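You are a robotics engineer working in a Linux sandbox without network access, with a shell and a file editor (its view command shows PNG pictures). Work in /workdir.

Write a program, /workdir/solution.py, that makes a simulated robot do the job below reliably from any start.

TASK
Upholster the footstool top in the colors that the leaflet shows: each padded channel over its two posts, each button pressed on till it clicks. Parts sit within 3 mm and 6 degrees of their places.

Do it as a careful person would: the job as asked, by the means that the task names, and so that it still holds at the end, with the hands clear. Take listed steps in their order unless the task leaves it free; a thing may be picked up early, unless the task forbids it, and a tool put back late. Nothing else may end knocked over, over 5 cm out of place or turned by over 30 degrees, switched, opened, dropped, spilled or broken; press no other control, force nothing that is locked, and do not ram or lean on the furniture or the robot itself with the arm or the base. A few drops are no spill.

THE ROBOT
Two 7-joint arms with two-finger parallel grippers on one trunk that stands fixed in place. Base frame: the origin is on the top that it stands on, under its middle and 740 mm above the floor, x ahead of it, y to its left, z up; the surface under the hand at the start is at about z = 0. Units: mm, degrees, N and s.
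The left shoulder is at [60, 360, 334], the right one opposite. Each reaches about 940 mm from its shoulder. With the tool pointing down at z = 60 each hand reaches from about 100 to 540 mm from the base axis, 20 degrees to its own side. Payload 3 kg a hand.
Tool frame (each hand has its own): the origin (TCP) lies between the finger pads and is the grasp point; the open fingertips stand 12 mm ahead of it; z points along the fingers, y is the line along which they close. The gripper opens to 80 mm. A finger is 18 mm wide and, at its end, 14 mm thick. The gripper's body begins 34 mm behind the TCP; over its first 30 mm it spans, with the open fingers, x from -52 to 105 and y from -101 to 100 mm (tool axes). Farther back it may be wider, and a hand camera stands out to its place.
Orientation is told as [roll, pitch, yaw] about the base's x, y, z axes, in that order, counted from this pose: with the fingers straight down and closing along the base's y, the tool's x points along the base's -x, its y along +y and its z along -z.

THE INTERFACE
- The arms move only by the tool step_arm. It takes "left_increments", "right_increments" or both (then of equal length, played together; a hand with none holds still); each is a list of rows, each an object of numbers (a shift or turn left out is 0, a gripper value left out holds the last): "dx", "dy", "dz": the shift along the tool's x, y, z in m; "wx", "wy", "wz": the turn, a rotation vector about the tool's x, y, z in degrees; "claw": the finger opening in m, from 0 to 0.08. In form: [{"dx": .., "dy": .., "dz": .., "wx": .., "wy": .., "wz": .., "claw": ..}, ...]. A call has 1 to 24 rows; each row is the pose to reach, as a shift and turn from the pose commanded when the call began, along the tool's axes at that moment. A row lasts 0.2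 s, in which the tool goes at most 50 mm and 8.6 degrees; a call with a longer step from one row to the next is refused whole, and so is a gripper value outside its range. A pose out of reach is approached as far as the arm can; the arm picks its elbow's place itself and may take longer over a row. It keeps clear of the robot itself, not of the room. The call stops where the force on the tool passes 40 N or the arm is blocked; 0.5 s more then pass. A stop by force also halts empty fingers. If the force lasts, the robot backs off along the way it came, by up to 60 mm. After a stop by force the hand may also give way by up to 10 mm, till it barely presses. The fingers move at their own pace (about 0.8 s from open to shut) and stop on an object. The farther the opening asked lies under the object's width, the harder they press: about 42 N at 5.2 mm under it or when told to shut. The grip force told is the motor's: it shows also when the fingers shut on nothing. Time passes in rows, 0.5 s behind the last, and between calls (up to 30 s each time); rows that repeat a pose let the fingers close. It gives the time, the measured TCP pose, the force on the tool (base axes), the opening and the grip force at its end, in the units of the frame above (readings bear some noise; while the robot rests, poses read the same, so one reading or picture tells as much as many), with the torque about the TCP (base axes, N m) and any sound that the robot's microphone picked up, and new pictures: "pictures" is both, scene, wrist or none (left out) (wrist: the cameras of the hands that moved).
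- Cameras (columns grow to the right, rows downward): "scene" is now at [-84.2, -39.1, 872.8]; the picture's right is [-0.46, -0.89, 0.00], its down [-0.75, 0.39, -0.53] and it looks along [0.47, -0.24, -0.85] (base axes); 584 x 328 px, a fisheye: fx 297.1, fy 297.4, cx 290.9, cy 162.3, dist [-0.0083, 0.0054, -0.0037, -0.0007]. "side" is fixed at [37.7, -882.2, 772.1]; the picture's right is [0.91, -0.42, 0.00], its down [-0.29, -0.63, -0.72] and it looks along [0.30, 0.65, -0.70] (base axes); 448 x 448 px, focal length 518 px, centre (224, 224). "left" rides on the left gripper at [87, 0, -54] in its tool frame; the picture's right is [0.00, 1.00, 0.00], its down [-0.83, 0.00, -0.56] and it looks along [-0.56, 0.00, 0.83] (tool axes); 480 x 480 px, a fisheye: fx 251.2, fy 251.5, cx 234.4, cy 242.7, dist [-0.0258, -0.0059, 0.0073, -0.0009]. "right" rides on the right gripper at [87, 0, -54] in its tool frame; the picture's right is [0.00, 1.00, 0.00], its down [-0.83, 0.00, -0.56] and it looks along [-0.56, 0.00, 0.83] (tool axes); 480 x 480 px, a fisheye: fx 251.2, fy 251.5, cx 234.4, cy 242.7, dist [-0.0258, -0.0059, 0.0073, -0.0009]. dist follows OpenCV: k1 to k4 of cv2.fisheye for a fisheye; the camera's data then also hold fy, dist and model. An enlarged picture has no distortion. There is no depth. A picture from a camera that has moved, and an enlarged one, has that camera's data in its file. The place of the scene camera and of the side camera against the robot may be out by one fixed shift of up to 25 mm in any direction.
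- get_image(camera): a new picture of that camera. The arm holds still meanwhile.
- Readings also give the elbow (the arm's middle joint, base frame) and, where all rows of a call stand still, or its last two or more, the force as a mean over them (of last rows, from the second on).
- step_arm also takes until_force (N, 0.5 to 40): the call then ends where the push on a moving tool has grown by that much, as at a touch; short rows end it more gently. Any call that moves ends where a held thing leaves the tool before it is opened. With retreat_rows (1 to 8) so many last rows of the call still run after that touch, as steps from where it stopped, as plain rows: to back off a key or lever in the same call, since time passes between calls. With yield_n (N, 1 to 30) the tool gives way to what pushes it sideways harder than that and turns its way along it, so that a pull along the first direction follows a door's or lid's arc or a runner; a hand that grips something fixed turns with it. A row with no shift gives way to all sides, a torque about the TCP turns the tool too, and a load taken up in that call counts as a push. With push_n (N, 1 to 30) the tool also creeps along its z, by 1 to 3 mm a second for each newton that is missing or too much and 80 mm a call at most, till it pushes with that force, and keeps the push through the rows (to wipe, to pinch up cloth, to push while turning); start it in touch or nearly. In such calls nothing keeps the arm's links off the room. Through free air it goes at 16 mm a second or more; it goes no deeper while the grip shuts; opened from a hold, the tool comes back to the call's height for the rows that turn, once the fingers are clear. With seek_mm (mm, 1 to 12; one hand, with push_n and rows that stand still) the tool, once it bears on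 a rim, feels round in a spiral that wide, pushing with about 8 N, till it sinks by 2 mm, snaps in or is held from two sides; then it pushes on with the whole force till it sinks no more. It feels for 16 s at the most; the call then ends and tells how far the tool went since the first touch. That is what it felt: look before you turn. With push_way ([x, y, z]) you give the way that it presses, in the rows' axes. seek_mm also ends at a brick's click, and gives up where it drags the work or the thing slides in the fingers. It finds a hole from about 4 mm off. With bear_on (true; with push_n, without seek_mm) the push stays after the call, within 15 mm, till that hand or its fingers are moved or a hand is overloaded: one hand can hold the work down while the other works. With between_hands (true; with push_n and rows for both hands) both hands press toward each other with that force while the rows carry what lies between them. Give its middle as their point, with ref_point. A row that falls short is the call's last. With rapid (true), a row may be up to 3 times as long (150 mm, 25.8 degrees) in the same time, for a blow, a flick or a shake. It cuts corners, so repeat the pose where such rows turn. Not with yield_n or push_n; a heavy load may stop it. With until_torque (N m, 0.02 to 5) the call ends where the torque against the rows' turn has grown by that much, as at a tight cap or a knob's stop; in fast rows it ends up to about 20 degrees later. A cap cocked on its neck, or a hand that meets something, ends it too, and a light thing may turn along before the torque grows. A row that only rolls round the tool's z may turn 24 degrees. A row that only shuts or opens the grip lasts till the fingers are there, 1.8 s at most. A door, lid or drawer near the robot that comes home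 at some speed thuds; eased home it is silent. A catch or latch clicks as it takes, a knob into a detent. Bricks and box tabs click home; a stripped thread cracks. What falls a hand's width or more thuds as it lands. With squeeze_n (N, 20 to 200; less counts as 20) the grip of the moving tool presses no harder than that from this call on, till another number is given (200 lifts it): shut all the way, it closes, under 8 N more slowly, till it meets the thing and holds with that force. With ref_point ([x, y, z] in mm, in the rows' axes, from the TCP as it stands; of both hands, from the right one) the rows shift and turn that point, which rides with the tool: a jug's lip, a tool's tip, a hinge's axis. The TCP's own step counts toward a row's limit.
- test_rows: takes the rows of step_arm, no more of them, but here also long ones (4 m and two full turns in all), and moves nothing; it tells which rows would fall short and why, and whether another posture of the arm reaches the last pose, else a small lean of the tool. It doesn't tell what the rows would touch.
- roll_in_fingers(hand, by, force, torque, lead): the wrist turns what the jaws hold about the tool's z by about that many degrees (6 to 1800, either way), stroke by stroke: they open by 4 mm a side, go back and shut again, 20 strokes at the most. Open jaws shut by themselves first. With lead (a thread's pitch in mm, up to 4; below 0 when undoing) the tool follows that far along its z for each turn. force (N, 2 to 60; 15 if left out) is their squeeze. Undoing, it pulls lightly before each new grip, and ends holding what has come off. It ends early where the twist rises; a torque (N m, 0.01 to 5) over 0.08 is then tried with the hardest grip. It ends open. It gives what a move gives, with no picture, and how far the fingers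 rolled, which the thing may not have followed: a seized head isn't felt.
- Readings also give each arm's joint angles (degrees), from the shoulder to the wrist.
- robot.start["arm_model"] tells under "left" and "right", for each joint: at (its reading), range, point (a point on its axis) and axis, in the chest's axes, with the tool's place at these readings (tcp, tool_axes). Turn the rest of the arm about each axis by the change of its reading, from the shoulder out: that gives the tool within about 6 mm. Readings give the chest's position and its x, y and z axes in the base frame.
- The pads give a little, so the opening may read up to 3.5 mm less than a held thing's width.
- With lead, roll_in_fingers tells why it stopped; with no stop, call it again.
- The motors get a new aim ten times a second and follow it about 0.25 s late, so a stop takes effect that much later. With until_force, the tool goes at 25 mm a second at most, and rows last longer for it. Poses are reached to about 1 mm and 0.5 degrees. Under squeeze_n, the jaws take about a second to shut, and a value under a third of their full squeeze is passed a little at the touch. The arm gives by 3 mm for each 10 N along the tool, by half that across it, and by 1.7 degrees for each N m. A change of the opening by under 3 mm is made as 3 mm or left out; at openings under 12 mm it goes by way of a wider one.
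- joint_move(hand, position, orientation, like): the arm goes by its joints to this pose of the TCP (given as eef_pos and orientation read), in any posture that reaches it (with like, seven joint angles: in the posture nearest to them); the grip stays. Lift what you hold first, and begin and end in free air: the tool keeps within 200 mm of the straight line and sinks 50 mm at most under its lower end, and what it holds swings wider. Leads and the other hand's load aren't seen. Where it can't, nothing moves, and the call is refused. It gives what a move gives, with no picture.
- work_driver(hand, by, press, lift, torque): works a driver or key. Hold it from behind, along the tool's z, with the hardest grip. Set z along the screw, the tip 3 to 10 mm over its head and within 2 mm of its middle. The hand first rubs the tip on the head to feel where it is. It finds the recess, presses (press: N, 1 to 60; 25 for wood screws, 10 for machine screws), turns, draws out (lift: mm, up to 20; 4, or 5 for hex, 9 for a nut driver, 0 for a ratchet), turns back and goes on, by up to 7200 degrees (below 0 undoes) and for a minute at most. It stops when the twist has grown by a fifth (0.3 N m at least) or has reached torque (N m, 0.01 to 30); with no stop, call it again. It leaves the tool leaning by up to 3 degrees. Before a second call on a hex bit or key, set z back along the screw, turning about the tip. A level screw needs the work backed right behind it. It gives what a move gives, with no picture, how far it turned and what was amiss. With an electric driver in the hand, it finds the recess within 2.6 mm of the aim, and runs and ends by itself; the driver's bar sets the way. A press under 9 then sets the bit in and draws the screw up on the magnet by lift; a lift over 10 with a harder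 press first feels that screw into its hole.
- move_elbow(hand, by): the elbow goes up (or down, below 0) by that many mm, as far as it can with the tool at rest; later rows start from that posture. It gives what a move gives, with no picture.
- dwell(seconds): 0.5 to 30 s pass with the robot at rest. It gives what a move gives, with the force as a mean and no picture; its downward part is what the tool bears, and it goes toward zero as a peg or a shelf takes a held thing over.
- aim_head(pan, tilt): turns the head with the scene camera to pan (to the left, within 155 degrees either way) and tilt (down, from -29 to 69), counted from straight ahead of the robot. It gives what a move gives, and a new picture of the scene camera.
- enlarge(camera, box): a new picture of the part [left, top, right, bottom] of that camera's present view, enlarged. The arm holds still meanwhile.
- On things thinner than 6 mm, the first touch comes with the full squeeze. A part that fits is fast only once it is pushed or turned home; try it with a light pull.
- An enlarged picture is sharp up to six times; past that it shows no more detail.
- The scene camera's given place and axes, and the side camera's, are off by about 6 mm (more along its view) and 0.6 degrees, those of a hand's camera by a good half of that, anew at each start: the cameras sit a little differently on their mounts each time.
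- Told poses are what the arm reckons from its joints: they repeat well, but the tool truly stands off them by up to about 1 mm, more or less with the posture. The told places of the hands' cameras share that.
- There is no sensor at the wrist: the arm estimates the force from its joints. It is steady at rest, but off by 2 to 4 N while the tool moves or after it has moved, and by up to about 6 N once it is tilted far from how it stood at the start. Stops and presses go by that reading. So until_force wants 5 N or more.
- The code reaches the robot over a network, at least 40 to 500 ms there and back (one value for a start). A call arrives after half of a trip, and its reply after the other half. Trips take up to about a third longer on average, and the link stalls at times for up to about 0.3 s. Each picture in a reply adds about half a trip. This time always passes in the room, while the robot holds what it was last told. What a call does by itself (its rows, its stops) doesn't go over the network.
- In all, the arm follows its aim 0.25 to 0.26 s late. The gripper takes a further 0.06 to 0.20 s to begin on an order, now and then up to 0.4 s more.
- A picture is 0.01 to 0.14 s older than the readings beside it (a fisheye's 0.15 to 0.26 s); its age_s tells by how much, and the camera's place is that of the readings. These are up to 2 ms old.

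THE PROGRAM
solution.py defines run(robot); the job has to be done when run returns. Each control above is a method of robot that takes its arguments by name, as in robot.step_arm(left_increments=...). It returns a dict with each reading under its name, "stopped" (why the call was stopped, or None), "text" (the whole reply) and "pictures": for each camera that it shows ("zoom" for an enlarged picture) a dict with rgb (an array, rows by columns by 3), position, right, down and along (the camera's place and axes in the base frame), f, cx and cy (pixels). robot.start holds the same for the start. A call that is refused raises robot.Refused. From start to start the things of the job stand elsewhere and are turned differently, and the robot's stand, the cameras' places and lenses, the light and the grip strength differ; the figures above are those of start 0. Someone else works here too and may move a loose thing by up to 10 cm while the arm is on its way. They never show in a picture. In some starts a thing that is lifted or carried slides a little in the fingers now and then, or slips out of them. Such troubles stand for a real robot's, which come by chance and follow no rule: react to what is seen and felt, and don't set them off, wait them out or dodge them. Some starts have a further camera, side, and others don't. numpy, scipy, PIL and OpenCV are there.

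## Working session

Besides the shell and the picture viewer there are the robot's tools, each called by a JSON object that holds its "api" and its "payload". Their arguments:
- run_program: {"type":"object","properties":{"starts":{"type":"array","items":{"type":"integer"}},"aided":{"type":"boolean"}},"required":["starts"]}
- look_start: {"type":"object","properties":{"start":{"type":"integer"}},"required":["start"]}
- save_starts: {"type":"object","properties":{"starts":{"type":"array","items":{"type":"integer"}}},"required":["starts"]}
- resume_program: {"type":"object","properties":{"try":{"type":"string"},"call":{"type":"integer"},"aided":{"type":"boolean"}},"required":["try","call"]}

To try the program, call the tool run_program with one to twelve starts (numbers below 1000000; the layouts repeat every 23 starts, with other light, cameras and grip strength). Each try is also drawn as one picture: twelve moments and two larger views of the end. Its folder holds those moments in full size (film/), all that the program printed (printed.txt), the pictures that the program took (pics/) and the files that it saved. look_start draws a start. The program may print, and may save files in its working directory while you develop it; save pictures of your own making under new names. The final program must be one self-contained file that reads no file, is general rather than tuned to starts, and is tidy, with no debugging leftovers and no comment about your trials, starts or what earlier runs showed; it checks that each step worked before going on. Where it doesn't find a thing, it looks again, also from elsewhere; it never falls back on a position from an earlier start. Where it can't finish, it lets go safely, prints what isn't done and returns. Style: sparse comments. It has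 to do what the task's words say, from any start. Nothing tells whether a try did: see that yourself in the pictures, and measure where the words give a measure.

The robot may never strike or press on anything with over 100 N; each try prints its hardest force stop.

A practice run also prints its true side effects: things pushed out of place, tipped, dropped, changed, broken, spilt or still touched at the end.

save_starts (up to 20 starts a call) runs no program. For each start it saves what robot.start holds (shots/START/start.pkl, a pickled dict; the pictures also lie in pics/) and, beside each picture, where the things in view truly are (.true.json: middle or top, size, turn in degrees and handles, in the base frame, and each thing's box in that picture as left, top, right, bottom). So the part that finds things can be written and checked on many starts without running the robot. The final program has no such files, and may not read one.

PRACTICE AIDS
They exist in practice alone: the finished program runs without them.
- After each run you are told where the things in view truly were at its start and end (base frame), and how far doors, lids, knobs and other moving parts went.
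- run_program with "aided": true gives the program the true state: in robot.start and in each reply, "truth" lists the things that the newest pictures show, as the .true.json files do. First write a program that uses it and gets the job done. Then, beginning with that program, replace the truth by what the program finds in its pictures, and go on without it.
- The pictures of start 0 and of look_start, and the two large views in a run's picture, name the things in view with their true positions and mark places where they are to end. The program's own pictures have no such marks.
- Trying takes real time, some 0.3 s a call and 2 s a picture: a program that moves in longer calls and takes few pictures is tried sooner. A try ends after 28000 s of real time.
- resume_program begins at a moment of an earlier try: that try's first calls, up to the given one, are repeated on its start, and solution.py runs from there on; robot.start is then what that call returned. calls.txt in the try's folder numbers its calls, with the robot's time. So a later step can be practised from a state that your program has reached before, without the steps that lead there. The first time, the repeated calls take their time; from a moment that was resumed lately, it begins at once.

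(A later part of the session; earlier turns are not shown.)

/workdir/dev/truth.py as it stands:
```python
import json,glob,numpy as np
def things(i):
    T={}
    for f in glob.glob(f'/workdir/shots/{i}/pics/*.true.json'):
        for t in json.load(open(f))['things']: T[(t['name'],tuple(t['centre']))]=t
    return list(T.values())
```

```bash
cd /workdir; cat src/d_rig.py src/e_bench.py dev/z_log.py
```

```text
class Rig:
    """The robot's controls, with its latest readings."""

    def __init__(self, robot):
        self.robot, self.state = robot, dict(robot.start)
        self.arms = [Arm(name, robot.start) for name in ('left', 'right')]
        self.clicks = 0

    def call(self, control, **arguments):
        reply = getattr(self.robot, control)(**arguments)
        self.state.update(reply)
        heard = str(reply.get('heard'))
        self.clicks += heard.count('snap') + heard.count('click') - heard.count('pop')
        for arm in self.arms:
            if arm.held and (self.width(arm) < 10 or 'left the tool' in str(reply.get('stopped'))):
                raise Slipped(self.unhand(arm))
        return reply

    def unhand(self, arm):
        """Gives the part that the hand no longer holds, at the pose where it left."""
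        part, arm.held = arm.held, None
        part.pose = self.pose(arm) @ part.pose
        return part

    def other(self, arm):
        return self.arms[arm is self.arms[0]]

    def pose(self, arm):
        return tool_reading(self.state, arm.name)

    def angles(self, arm):
        return np.radians(self.state[arm.name + '_joint angles'])

    def width(self, arm):
        return self.state[arm.name + '_gripper_width']

    def force(self, arm):
        return np.array(self.state[arm.name + '_contact_force'])

    def balls(self, arm):
        riding = arm.riding(self.width(arm), arm.held)
        centres, radii = arm.balls(self.angles(arm)[None], riding)
        centres[0, len(LINK_BALLS):] = carried(self.pose(arm), riding)
        return centres[0], radii

    def path(self, arm, goals, step):
        """Poses along straight legs through the goals."""
        poses = [self.pose(arm)]
        for goal in goals:
            start, leg = poses[-1], motion(inverse(poses[-1]) @ goal)
            count = 1 + int(max(np.linalg.norm(leg[:3]) / step, np.linalg.norm(leg[3:]) / 7))
            poses += list(start @ motions(np.linspace(0, leg, count + 1)[1:]))
        return poses[1:]

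    def rows(self, arm, poses):
        rows = [motion(inverse(self.pose(arm)) @ pose) / (1000, 1000, 1000, 1, 1, 1) for pose in poses]
        return {arm.name + '_increments': [dict(zip(('dx', 'dy', 'dz', 'wx', 'wy', 'wz'), row.tolist())) for row in rows]}

    def move(self, arm, *goals, step=25., hold=1, **options):
        poses = self.path(arm, goals, step) + [goals[-1]] * hold
        for first in range(0, len(poses), 24):
            ahead = motion(inverse(self.pose(arm)) @ poses[first])
            if np.linalg.norm(ahead[:3]) > step + 8 or np.linalg.norm(ahead[3:]) > 8.5:
                raise NoRoute(f'the {arm.name} arm falls short')
            if self.call('step_arm', **self.rows(arm, poses[first:first + 24]), **options)['stopped']:
                break

    def jaws(self, arm, opening):
        self.call('step_arm', **{arm.name + '_increments': [{'claw': min(80., float(opening)) / 1000}]})

    def reaches(self, arm, *goals):
        reply = self.robot.test_rows(**self.rows(arm, self.path(arm, goals, 25.)[:24]))
        return 'fall short' not in reply['text']

    def follow(self, arm, q, halvings=4):
        """Moves the joints straight to these angles, in pieces where need be; tells whether that was allowed."""
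        now = self.angles(arm)
        if is_direct(arm, now, q) and self.hop(arm, q):
            return True
        return halvings > 0 and all(self.follow(arm, end, halvings - 1) for end in ((now + q) / 2, q))

    def hop(self, arm, q):
        goal = arm.forward(q[None])[0]
        angles = Rotation.from_matrix((goal @ DOWN)[:3, :3]).as_euler('xyz', degrees=True)
        try:
            reply = self.call('joint_move', hand=arm.name, position=goal[:3, 3].tolist(),
                              orientation=angles.tolist(), like=np.degrees(q).tolist())
        except self.robot.Refused:
            return False
        if reply['stopped'] and np.linalg.norm(self.pose(arm)[:3, 3] - goal[:3, 3]) > 10:
            raise Trouble(f'the {arm.name} arm was stopped: {reply["stopped"]}')
        return True

    def seen_from(self, arm, picture, hand, own):
        behind = len(LINK_BALLS) + np.arange(len(CAMERA_BALLS))
        balls = [np.concatenate([np.delete(a, behind, 0), b]) for a, b in zip(own, self.balls(self.other(arm)))]
        return View(picture, arm, hand, balls)

    def preview(self, arm, q):
        """Tells what the camera would have in sight from that posture."""
        centres, radii = arm.balls(q[None], arm.riding(self.width(arm)))
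        return self.seen_from(arm, arm.picture, arm.forward(q[None])[0], (centres[0], radii))

    def view(self, arm):
        picture = self.call('get_image', camera=arm.name)['pictures'][arm.name]
        return self.seen_from(arm, picture, self.pose(arm), self.balls(arm))


class Bench:
    """What is known of the things on the bench."""
    CELLS = grid(np.arange(-270, 900, 30), np.arange(-810, 811, 30), 7).reshape(-1, 3)

    def __init__(self):
        self.leaflet = self.wall = self.board = None
        self.board_moved = False
        self.channels, self.buttons = [None] * len(SLOTS), [None] * len(POSTS)
        self.parts, self.strays = [], []  # upright on the mat; lying anyhow, with no score until they are found
        self.unseen, self.bare = np.ones(len(self.CELLS)), np.zeros(len(self.CELLS), bool)

    def seat(self, kind, number):
        """In the board's frame."""
        x, y = (SLOTS[number], 0) if kind == 'channel' else POSTS[number, :2]
        return frame((x, y, SEAT_Z[kind]))

    def fitted(self):
        """In the board's frame."""
        return [Part(kind, colour, self.seat(kind, number))
                for kind, colours in (('channel', self.channels), ('button', self.buttons))
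                for number, colour in enumerate(colours) if colour]

    def open_posts(self):
        return {k: bool(self.channels[k // 2]) for k, colour in enumerate(self.buttons) if not colour}

    def fixtures(self):
        if self.wall is None:
            return [block(frame(), (1200, 0, 0), (2000, 4000, 750))]
        return leaflet_blocks(self.leaflet) + wall_blocks(self.wall)

    def work(self):
        if self.board is None:
            return []
        layers = {'channel': (((0, 0, 11), (55, 171, 26), 10), ((0, 0, 16), (46, 160, 33), 10)),
                  'button': (((0, 0, 7), (28, 28, 16), 13),)}
        return board_blocks(self.board) + [block(self.board @ p.pose, *shape) for p in self.fitted() for shape in layers[p.kind]]

    def loose(self, but=None):
        return [p.block() for p in self.parts + self.strays if p is not but and p.score > .2]

    def unsure(self):
        """The room over the board that a stray part may take up."""
        return [block(self.board, (0, 0, 44), (340, 290, 88))] if any(not p.score for p in self.strays) else []

    def upset(self, part):
        """Notes that the part is somewhere near its pose, lying anyhow."""
        part.score = 0
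        self.parts = [p for p in self.parts if p is not part]
        self.strays = [p for p in self.strays if p is not part] + [part]

    def accounted(self, kind, colour):
        """Whether all the parts of that sort are fitted or well seen."""
        known = [p for p in self.fitted() + self.parts if (p.kind, p.colour) == (kind, colour) and p.score > .5]
        return len(known) >= (1 if kind == 'channel' else 2)

    def solids(self):
        return MAST + FEET + self.fixtures() + [block(self.board, (0, 0, 0), (259, 203, 46))] + [
            p.block(self.board) for p in self.fitted()]

    def track(self, views, reach=6., turn=.5):
        """Corrects the board's pose from its posts; tells whether the views bear it out."""
        board, tips, missing = levelled(self.board), [], []
        for view in views:
            found, lacking = find_tips(view, board, self.open_posts(), reach)
            tips, missing = tips + found, missing + lacking
        errors = np.zeros(0)
        if tips:
            board, errors = fit_board(tips, board, turn, focus=views[-1].tool[:3, 3])
        if 2 * (errors < 1.4).sum() < len(tips) + len(missing) or find_board(views[-1:], self.fitted(), board, 3)[1] < .5:
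            return False
        self.board = board
        return True

    def well_seen(self, view, cells):
        near = np.linalg.norm(cells - view.eye, axis=1) < 480
        near[near] = view.sees(cells[near], self.solids())
        return near

    def wanted(self):
        """For each cell, how much a look at it is worth."""
        aside = (apply(inverse(self.leaflet), self.CELLS)[:, :2] + (0, 150)) / (520, 330)
        return self.unseen * np.exp(-(aside ** 4).sum(1)) * (distances(self.solids(), self.CELLS).min(1) > 5)

    def suspect(self, spot):
        self.unseen += 30 * np.exp(-(np.linalg.norm(self.CELLS[:, :2] - spot[:2], axis=1) / 130) ** 2)

    def lose(self, part):
        self.parts = [p for p in self.parts if p is not part]
        if part.score > .3:
            self.suspect(part.pose[:3, 3])

    def note(self, view):
        solids = self.solids() + [p.block() for p in self.strays if p.score]
        found = [p for p in find_parts(view, solids) if distances(solids, apply(p.pose, (0, 0, 7))).min() > 9]
        for old in list(self.parts):
            new = next((p for p in found if str(p) == str(old) and apart(p.pose, old.pose) < 30), None)
            top = apply(old.pose, grid((-6, 0, 6), (-6, 0, 6), 10).reshape(-1, 3))
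            if new:
                found.remove(new)
                if new.score > .7 * old.score or new.score > .5 and apart(new.pose, old.pose) > 10:
                    old.pose, old.score = new.pose, new.score
            elif self.well_seen(view, top).all() and view.sample(view.like('mat'), top).mean() > .9:
                old.score *= .5
                if np.linalg.norm(top[4] - view.eye) < 300 or old.score < .1:
                    self.lose(old)
        self.parts += found
        seen = self.well_seen(view, self.CELLS)
        self.unseen[seen] *= .15
        seen[seen] = ~blocked(view.eye, self.CELLS[seen], self.loose())
        if seen.any():
            self.bare[seen] = view.sample(view.like('mat'), self.CELLS[seen] * (1, 1, 0)) > .5

    def take(self, part):
        self.parts.remove(part)
        self.bare |= distances([part.block()], self.CELLS)[:, 0] < 25

    def free_spots(self, kind, near):
        """Poses on bare mat with room around them, the handiest first."""
        turns = [frame(yaw=yaw) for yaw in range(0, 180, 30 if kind == 'channel' else 180)]
        poses = np.array([shifted(turn, cell * (1, 1, 0)) for cell in self.CELLS[self.bare] for turn in turns])
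        spine = carried(poses, np.array([(0, y, 7) for y in ((0,) if kind == 'button' else (-65, 0, 65))]))
        unknown = KDTree(self.CELLS[~self.bare]).query(spine)[0] + 8
        room = np.minimum(distances(self.solids() + self.loose(), spine).min(-1), unknown).min(1) - SIZE[kind][0] / 2
        middles = poses[:, :3, 3]
        open_air = distances(MAST + FEET + self.fixtures(), middles + (0, 0, 60)).min(1)
        way = np.linalg.norm(middles - near, axis=1) + np.linalg.norm(middles - self.board[:3, 3], axis=1)
        chosen = []
        for k in np.argsort(way - 12 * np.minimum(room, 50) - 4 * np.minimum(open_air, 200)):
            if room[k] > 12 and len(chosen) < 40 and all(np.abs(spine[k] - spine[j]).max() > 50 for j in chosen):
                chosen.append(k)
        return poses[chosen]


# ---- development log ----
import pickle as _pk, time as _tm, traceback as _tb, builtins as _bi
_L, _T, _S = [], [], {'stack': [], 'rig': None, 'n': 0, 'job': None}
_T0 = _tm.time()
def _f(x):
    if isinstance(x, np.ndarray) and x.ndim > 2: return '...'
    if isinstance(x, np.ndarray) and x.shape == (4, 4): return '(%.1f %.1f %.1f y%.1f t%.1f)' % (*x[:3, 3], yaw_of(x), math.degrees(math.acos(min(1, abs(x[2, 2])))))
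    if isinstance(x, np.ndarray): return str(np.round(x, 1).tolist())
    if isinstance(x, Arm): return x.name
    if isinstance(x, Part): return str(x) + _f(x.pose) + '%.2f' % x.score
    if isinstance(x, Way): return 'way%.1f' % x.cost + _f(x.goal) + _f(x.gate[:3, 3] - x.near[:3, 3]) + _f(np.degrees(x.q).round())
    if isinstance(x, Grip): return 'grip%d/%d/%d' % (x.lean, x.shift, x.side)
    if isinstance(x, View): return 'v%d' % getattr(x, 'n', -1)
    if isinstance(x, (tuple, list)): return '[' + ' '.join(_f(y) for y in x[:8]) + ']'
    if isinstance(x, dict): return str(list(x))
    if isinstance(x, (float, np.floating)): return '%.2f' % x
    return str(x)
def _log(*a): _T.append('%4d %6.1f %s%s' % (_S['n'], _S['rig'].state['time'] if _S['rig'] else 0, ' ' * len(_S['stack']), ' '.join(map(str, a))))
def print(*a):
    _log('PRINT', *a); _bi.print('#%d' % _S['n'], *a)
def _wrap(cls, name, after=None, quiet=False):
    g = getattr(cls, name)
    def w(self, *a, **k):
        if not quiet: _log(name, *map(_f, a))
        _S['stack'].append(name)
        try: r = g(self, *a, **k)
        finally: _S['stack'].pop()
        if after: _log(name, '->', after(self, a, r))
        return r
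    setattr(cls, name, w)
for _n in ('pick', 'set_down', 'thread', 'scout', 'lay_channel', 'fit_button', 'enter', 'withdraw', 'refind_board', 'rescue', 'nudge', 'survey'):
    if hasattr(Job, _n): _wrap(Job, _n)
_wrap(Job, 'calibrate', lambda s, a, r: _f(a[0].correction) + _f(s.bench.board), True)
_wrap(Job, 'get_bearings', lambda s, a, r: _f([s.bench.leaflet, s.bench.wall, s.bench.board]) + str(s.design) + ' '.join(map(_f, s.bench.parts)), True)
_wrap(Job, 'sight', lambda s, a, r: _f(a[1]), True)
_wrap(Job, 'check_load', lambda s, a, r: _f(a[0].held), True)
_wrap(Bench, 'track', lambda s, a, r: _f(r) + _f(s.board), True)
_wrap(Job, 'press', lambda s, a, r: _f(a[2]) + ' ' + _f(r), True)
_wrap(Job, 'lower', lambda s, a, r: _f(s.rig.pose(a[0]) @ a[0].held.pose), True)
_wrap(Job, 'examine', lambda s, a, r: _f(r) + _f(a[0]) + ' up%.2f ' % a[0].pose[2, 2] + _near(s, a[0]))
_wrap(Job, 'plan_nudge', lambda s, a, r: _f(r), True)
_wrap(Job, 'plan_rescue', lambda s, a, r: _f(r), True)
def _near(s, p):
    c = centred(p.kind, p.pose)[:3, 3]; ts = [t for t in s.rig.state.get('truth') or [] if p.kind in t['name']]
    t = min(ts, key=lambda t: np.linalg.norm(t['centre'] - c)) if ts else None
    return 'err %s true tilt %s' % (_f(c - t['centre']), t['tilt']) if t else ''
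_ff = find_fallen
def find_fallen(views, kind, colour, spot, reach, supports, fixtures):
    P, s = _ff(views, kind, colour, spot, reach, supports, fixtures)
    _log('find_fallen', _f(views), kind, colour, _f(spot), reach, '->', P is not None and _f(centred(kind, P)) + ' up%.2f' % P[2, 2], _f(s))
    _L[views[0].n].setdefault('finds', []).append(dict(ids=[v.n for v in views], kind=kind, colour=colour, spot=spot, reach=reach, supports=supports, fixtures=fixtures, pose=P, score=s))
    return P, s
_wrap(Job, 'release', lambda s, a, r: _f(r), True)
_call, _view = Rig.call, Rig.view
def _c(self, control, **k):
    _S['rig'] = self; _S['n'] += 1
    if _S['n'] > 2600 or _tm.time() - _T0 > 4500: raise SystemError('watchdog')
    try: r = _call(self, control, **k)
    except Slipped as e:
        _log('   SLIP', control, str(self.state.get('stopped'))[:90], self.state.get('heard'), _f(e.part), k.get('position') and _f(np.array(k['position']))); raise
    except self.robot.Refused as e:
        _S['n'] -= 1; h = k.get('hand')
        _log('   REFUSED', control, str(e)[:80], h and np.round(self.state[h + '_joint angles']).tolist(), h and np.round(k['like']).tolist()); raise
    if control == 'joint_move' and np.abs(np.array(r[k['hand'] + '_joint angles']) - k['like']).max() > 6: _log('   POSTURE', np.round(r[k['hand'] + '_joint angles']).tolist(), np.round(k['like']).tolist())
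    if r.get('stopped') or r.get('heard'):
        h = k.get('hand') or ('left' if 'left_increments' in k else 'right')
        _log('   !', control, str(r.get('stopped'))[:70], r.get('heard'), np.round(r[h + '_eef_pos'], 1).tolist(), np.round(r[h + '_contact_force']).tolist())
    return r
def _v(self, arm):
    v = _view(self, arm); v.n = len(_L); b = _S['job'].bench
    _L.append(dict(arm=arm.name, tag='/'.join(_S['stack']), v={k: x for k, x in v.__dict__.items() if k not in ('arm', 'maps')}, correction=arm.correction.copy(), mat=arm.mat, held=arm.held and (arm.held.kind, arm.held.colour, arm.held.pose.copy()),
                   board=b.board, leaflet=b.leaflet, wall=b.wall, channels=list(b.channels), buttons=list(b.buttons), parts=[(p.kind, p.colour, p.pose.copy(), p.score) for p in b.parts], truth=self.state.get('truth'), call=_S['n']))
    _log('view', v.n, _f(v.tool))
    return v
_reach = Rig.reaches
def _r(self, arm, *g):
    _S['n'] += 1
    return _reach(self, arm, *g)
Rig.call, Rig.view, Rig.reaches = _c, _v, _r
_recover, _SN = Job.recover, {}
def _rc(self):
    rig = self.rig; state, robot = rig.state, rig.robot
    rig.state, rig.robot = {k: v for k, v in state.items() if k not in ('pictures', 'truth')}, None
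    pics = [a.picture for a in self.arms]
    for a in self.arms: a.picture = dict(a.picture, rgb=None)
    _SN[_S['n']] = _pk.dumps(_plain(self))
    rig.state, rig.robot = state, robot
    for a, p in zip(self.arms, pics): a.picture = p
    return _recover(self)
def _plain(x, seen=None):
    seen = {} if seen is None else seen
    if id(x) in seen: return seen[id(x)]
    if isinstance(x, (Job, Rig, Bench, Arm, Part)):
        d = seen[id(x)] = {'__c': type(x).__name__}
        d.update({k: _plain(v, seen) for k, v in x.__dict__.items() if k not in ('before',) and not (k == 'costs')}); return d
    if isinstance(x, (list, tuple)): return type(x)(_plain(v, seen) for v in x)
    return None if isinstance(x, View) else x
def _thaw(x, seen=None):
    seen = {} if seen is None else seen
    if id(x) in seen: return seen[id(x)]
    if isinstance(x, dict) and '__c' in x:
        o = seen[id(x)] = object.__new__(globals()[x['__c']])
        o.__dict__.update({k: _thaw(v, seen) for k, v in x.items() if k != '__c'}); return o
    return type(x)(_thaw(v, seen) for v in x) if isinstance(x, (list, tuple)) else x
Job.recover = _rc
_init, _run = Job.__init__, run
def _i(self, robot):
    if '_SNAP' in globals():
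        import base64, zlib
        self.__dict__.update(_thaw(_pk.loads(zlib.decompress(base64.b64decode(_SNAP)))).__dict__)
        self.rig.robot = robot; self.rig.state.update(robot.start); _S['n'] = _CALL
        for a in self.arms: a.picture['rgb'] = np.zeros((480, 480, 3), np.uint8)
        self.costs = {}
        if self.design: Job.get_bearings = lambda s: None
        globals().get('_patch', lambda j: 0)(self)
    else: _init(self, robot)
    _S['job'] = self
Job.__init__ = _i
def run(robot):
    t = _tm.process_time()
    try: _run(robot)
    except Exception: print(_tb.format_exc()[-900:])
    _bi.print('views', len(_L), 'cpu', round(_tm.process_time() - t), 'MB', __import__('resource').getrusage(0).ru_maxrss // 1000)
    open('trace.txt', 'w').write('\n'.join(_T))
    for l in _L: l['v']['rgb'] = cv2.imencode('.png', l['v']['rgb'])[1]
    _pk.dump(_L, open('log.pkl', 'wb')); _pk.dump(_SN, open('snaps.pkl', 'wb'))
```

```bash
cd /workdir; cat src/b_view.py; cat dev/ld.py dev/sub.py; ls runs/*/log.pkl | wc -l; grep -l "find_fallen.*button" runs/*/trace.txt
```

```text
# Colour against the mat's; the least and most of it, as shares; the spread across it.
TONES = {'teal': ((-.36, .17), .3, 3., .14), 'cream': ((.25, -.04), .55, 1.75, .1),
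         'grey': ((.18, .15), .55, 1.7, .09), 'orange': ((.76, -.38), .7, 2., .27),
         'paper': ((.22, .05), .55, 1.6, .11), 'wood': ((.43, -.26), .6, 1.7, .13),
         'tag': ((.9, .08), .55, 2., .2), 'metal': ((.22, .11), .5, 1.7, .11)}
# Red and blue against green, and lightness, of the leaflet's inks against its paper.
PRINTED = {'teal': (-.8, .07, -.25), 'cream': (.02, -.2, -.08), 'grey': (0, .06, -.28), 'orange': (.75, -.6, -.33)}
COLOURS = ('teal', 'cream', 'grey', 'orange')


def ramp(x, zero, one):
    return np.clip((x - zero) / (one - zero), 0, 1)


def at_pixels(image, pixels):
    flat = pixels.astype(np.float32) if pixels.ndim == 3 else pixels.astype(np.float32).reshape(1, -1, 2)
    values = cv2.remap(image, flat, None, cv2.INTER_LINEAR, borderMode=cv2.BORDER_REPLICATE)
    return values.reshape(pixels.shape[:-1] + image.shape[2:])


def blocked(eye, points, blocks):
    """Which points the blocks hide from the eye."""
    covered = np.zeros(len(points), bool)
    for T, half, rounding in blocks:
        half = half - np.array([.2, .2, 0]) * rounding
        sides = (np.array([-half, half]) - apply(T, eye))[:, None] / ((points - eye) @ T[:3, :3].T + 1e-9)
        enter, leave = sides.min(0).max(1), sides.max(0).min(1)
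        covered |= (enter < leave) & (enter < 1) & (leave > 0)
    return covered


def behind_balls(eye, points, centres, radii):
    ray, centres = (points - eye).astype(np.float32), (centres - eye).astype(np.float32)
    square, dot = (ray * ray).sum(1)[:, None], ray @ centres.T
    share = np.clip(dot / square, 0, 1)
    return ((centres * centres).sum(1) - 2 * share * dot + share * share * square < radii ** 2).any(1)


class View:
    """A picture with its camera, and the robot as it stood."""

    def __init__(self, picture, arm, hand, balls):
        self.rgb, self.arm, self.tool, self.balls = picture['rgb'], arm, hand, balls
        self.load = [arm.held.block(hand)] if arm.held else []
        self.told = hand @ arm.mount
        self.focal = np.array([picture['f'], picture.get('fy', picture['f'])])
        self.centre = np.array([picture['cx'], picture['cy']])
        self.dist = picture['dist'] if picture.get('model') == 'fisheye' else None

    @property
    def pose(self):
        return self.told @ self.arm.correction

    @property
    def eye(self):
        return self.pose[:3, 3]

    def bend(self, angle):
        return np.polyval([*self.dist[::-1], 1], angle * angle)

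    def project(self, points):
        p = (points - self.eye) @ self.pose[:3, :3]
        if self.dist is None:
            return p[..., :2] / np.maximum(p[..., 2:], 1) * self.focal + self.centre
        radius = np.hypot(p[..., :1], p[..., 1:2]) + 1e-9
        angle = np.arctan2(radius, p[..., 2:])
        return p[..., :2] / radius * angle * self.bend(np.minimum(angle, 1.5)) * self.focal + self.centre

    def rays(self, pixels):
        p = (np.asarray(pixels, float) - self.centre) / self.focal
        angle = radius = np.linalg.norm(p, axis=-1, keepdims=True) + 1e-9
        if self.dist is not None:
            for _ in range(6):
                angle = radius / self.bend(angle)
            p = p / radius * np.tan(angle)
        return np.concatenate([p, np.ones_like(radius)], -1) @ self.pose[:3, :3].T

    def at_height(self, pixels, z):
        rays = self.rays(pixels)
        return self.eye + rays * (z - self.eye[2]) / rays[..., 2:]

    def sample(self, image, points):
        return at_pixels(image, self.project(points))

    def in_picture(self, points):
        size = np.array(self.rgb.shape[1::-1])
        pixels = self.project(points)
        inside = (np.abs(pixels - size / 2) < size / 2 - 4).all(-1)
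        return inside if self.dist is None else inside & (np.linalg.norm(pixels - self.centre, axis=-1) < 238)

    def faces(self, point):
        """Whether the point is in the picture, and in front of the gripper's body."""
        ray = (point - self.eye) @ self.pose[:3, :3]
        return self.in_picture(point) and ray[1] < .72 * ray[2]

    def sees(self, points, blocks=()):
        flat = points.reshape(-1, 3)
        seen = self.in_picture(flat)
        seen[seen] = ~blocked(self.eye, flat[seen], [*blocks, *self.load])
        seen[seen] = ~behind_balls(self.eye, flat[seen], *self.balls)
        return seen.reshape(points.shape[:-1])

    def beside(self, blocks):
        """Mask of the pixels that show the table top rather than the robot or the blocks."""
        pixels = grid(*(np.arange(1, n, 3) for n in self.rgb.shape[1::-1]))[..., :2]
        rays = self.rays(pixels)
        points = self.eye + rays * np.clip(self.eye[2] / np.maximum(-rays[..., 2:], 1e-3), 1, 900)
        mask = self.sees(points, blocks).astype(np.float32)
        return cv2.resize(mask, self.rgb.shape[1::-1], interpolation=cv2.INTER_NEAREST)

    @cached_property
    def clear(self):
        return self.beside(MAST + FEET)

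    @property
    @lru_cache(6)
    def logs(self):
        return np.log(cv2.GaussianBlur(self.rgb.astype(np.float32), (0, 0), .7) + 10)

    @property
    @lru_cache(6)
    def tones(self):
        """Colours in which hue counts for more than lightness."""
        tones = np.sqrt(cv2.GaussianBlur(self.rgb.astype(np.float32), (0, 0), .5) / 255)
        return tones + 1.5 * (tones - tones.mean(-1, keepdims=True))

    @property
    @lru_cache(6)
    def chroma(self):
        """Log red and log blue against green, counted from the colour of the mat."""
        chroma = self.logs[..., ::2] - self.logs[..., 1:2]
        pixels = chroma[(self.clear > 0) & (self.logs[..., 1] > 3.7)]
        if self.arm.mat is None:
            pixels = pixels[(pixels[:, 0] < -.06) & (pixels[:, 0] > -.5) & (pixels[:, 1] < -.02)]
            self.arm.mat = np.median(pixels, 0) if len(pixels) > 5000 else None
        mat = np.array([-.22, -.15]) if self.arm.mat is None else self.arm.mat
        near = pixels[np.linalg.norm(pixels - mat, axis=1) < .07]
        return chroma - (np.median(near, 0) if len(near) > 8000 else mat).astype(np.float32)

    @lru_cache(30)
    def like(self, name):
        """How much each pixel looks like that material, from 0 to 1."""
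        red, blue = cv2.split(self.chroma)
        if name == 'mat':
            return ramp(np.hypot(red, 1.3 * blue), .19, .09)
        if name == 'dark':
            light = self.logs.mean(-1)
            return ramp(cv2.morphologyEx(light, cv2.MORPH_BLACKHAT, np.ones((31, 31))), .15, .5)
        if name == 'other':
            return 1 - self.like('paper')
        (r, b), least, most, spread = TONES[name]
        along, across = (r * red + b * blue) / (r * r + b * b), np.abs(b * red - r * blue) / math.hypot(r, b)
        return ramp(along, least - .15, least + .15) * ramp(along, most + .2, most - .2) * ramp(
            across, 1.3 * spread, .7 * spread)
import sys,pickle,glob,time; sys.path.insert(0,'/workdir/dev')
for f in sorted(glob.glob('/workdir/src/[a-y]_*.py')): exec(compile(open(f).read(),f,'exec'))
from truth import things
from types import SimpleNamespace as NS
def mkview(d,arm):
    v=View.__new__(View); v.__dict__.update({k:x for k,x in d.items() if k not in('pose','clear','logs','chroma','tones')}); v.arm=arm; return v
View.load=[]

def load(run):
    L=pickle.load(open(glob.glob(f'/workdir/runs/{run}*/log.pkl')[0],'rb'))
    A={h:NS(correction=frame(),mat=None,name=h) for h in('left','right')}
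    for l in L: l['v']=mkview(l['v'],A[l['arm']])
    return L
def line(im,v,P,col=(0,0,255),k=1,n=12):
    P=np.asarray(P,float); P=np.vstack([np.linspace(a,b,n) for a,b in zip(P,P[1:])])
    cv2.polylines(im,[np.round(((v.project(P)+.5)*k-.5)*16).astype(np.int32)],False,col,1,cv2.LINE_AA,4)
def sheet(ims,n,f='/workdir/v/a.png'):
    h,w=ims[0].shape[:2]; ims=[cv2.resize(i,(w,h)) if i.shape[:2]!=(h,w) else i for i in ims]; ims=[i if i.ndim==3 else np.dstack([i]*3) for i in ims]; ims+=[np.zeros_like(ims[0])]*(-len(ims)%n)
    cv2.imwrite(f,np.vstack([np.hstack(ims[i:i+n]) for i in range(0,len(ims),n)]))
def bgr(v): return v.rgb[...,::-1].copy()
def truth_of(i):
    T=things(i%23); g=lambda n:[t for t in T if t['name']==n]
    L=g('leaflet')[0]; B=g('footstool board')[0]; C=g('wiring chart')[0]
    leaf=frame([*L['centre'][:2],0],L['yaw'])@frame((0,-96,0)); board=frame([*B['centre'][:2],0],B['yaw'])
    wall=frame([*C['centre'][:2],0],C['yaw']-180)@frame((0,-123,0))
    parts=[Part('channel' if 'chan' in t['name'] else 'button','x',frame([*t['centre'][:2],0],t['yaw'])) for t in g('padded channel')+g('covered button')]
    return leaf,board,wall,parts
RUNS=[('011_start14',14)]+[('013_start%d'%i,i) for i in(26,28,32,33,36,42)]
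def load2(run):
    L=pickle.load(open(sorted(glob.glob(f'/workdir/runs/{run}*/log.pkl'))[0],'rb'))
    A={h:NS(correction=frame(),mat=None,name=h) for h in('left','right')}
    for l in L:
        l['v']['rgb']=cv2.imdecode(l['v']['rgb'],1)
        l['v']=mkview(l['v'],A[l['arm']])
        if 'load' not in l['v'].__dict__: l['v'].load=[Part(*l['held']).block(l['v'].tool)] if l['held'] else []
    return L
def setup(l):
    v=l['v']; v.arm.correction=l['correction'].copy(); v.arm.mat=l['mat']; return v
def F(x): return '(%.1f %.1f %.1f y%.1f t%.1f)' % (*x[:3, 3], yaw_of(x), math.degrees(math.acos(min(1, abs(x[2, 2])))))
def bench_of(l):
    b=Bench(); b.board,b.leaflet,b.wall,b.channels,b.buttons=l['board'],l['leaflet'],l['wall'],list(l['channels']),list(l['buttons'])
    b.parts=[Part(*p) for p in l['parts']]; return b
def label(im,s): cv2.putText(im,str(s),(4,16),0,.55,(0,255,255),1,cv2.LINE_AA); return im
def good(run,s):
    L=load2(run); C=pickle.load(open('/workdir/v/corr.pkl','rb'))
    for l in L: l['correction']=C[s,l['arm']][0]
    return L
def sub(f,a,b,n=1):
    f='/workdir/'+f; s=open(f).read(); assert a in s,(f,a); open(f,'w').write(s.replace(a,b) if n==0 else s.replace(a,b,n))
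def cut(f,a,b,new):
    """replace from a up to (not including) b"""
    f='/workdir/'+f; s=open(f).read(); i=s.index(a); j=len(s) if b is None else s.index(b,i+1); open(f,'w').write(s[:i]+new+s[j:])
36
runs/022_start115/trace.txt
runs/022_start120/trace.txt
runs/022_start122/trace.txt
runs/022_start128/trace.txt
```

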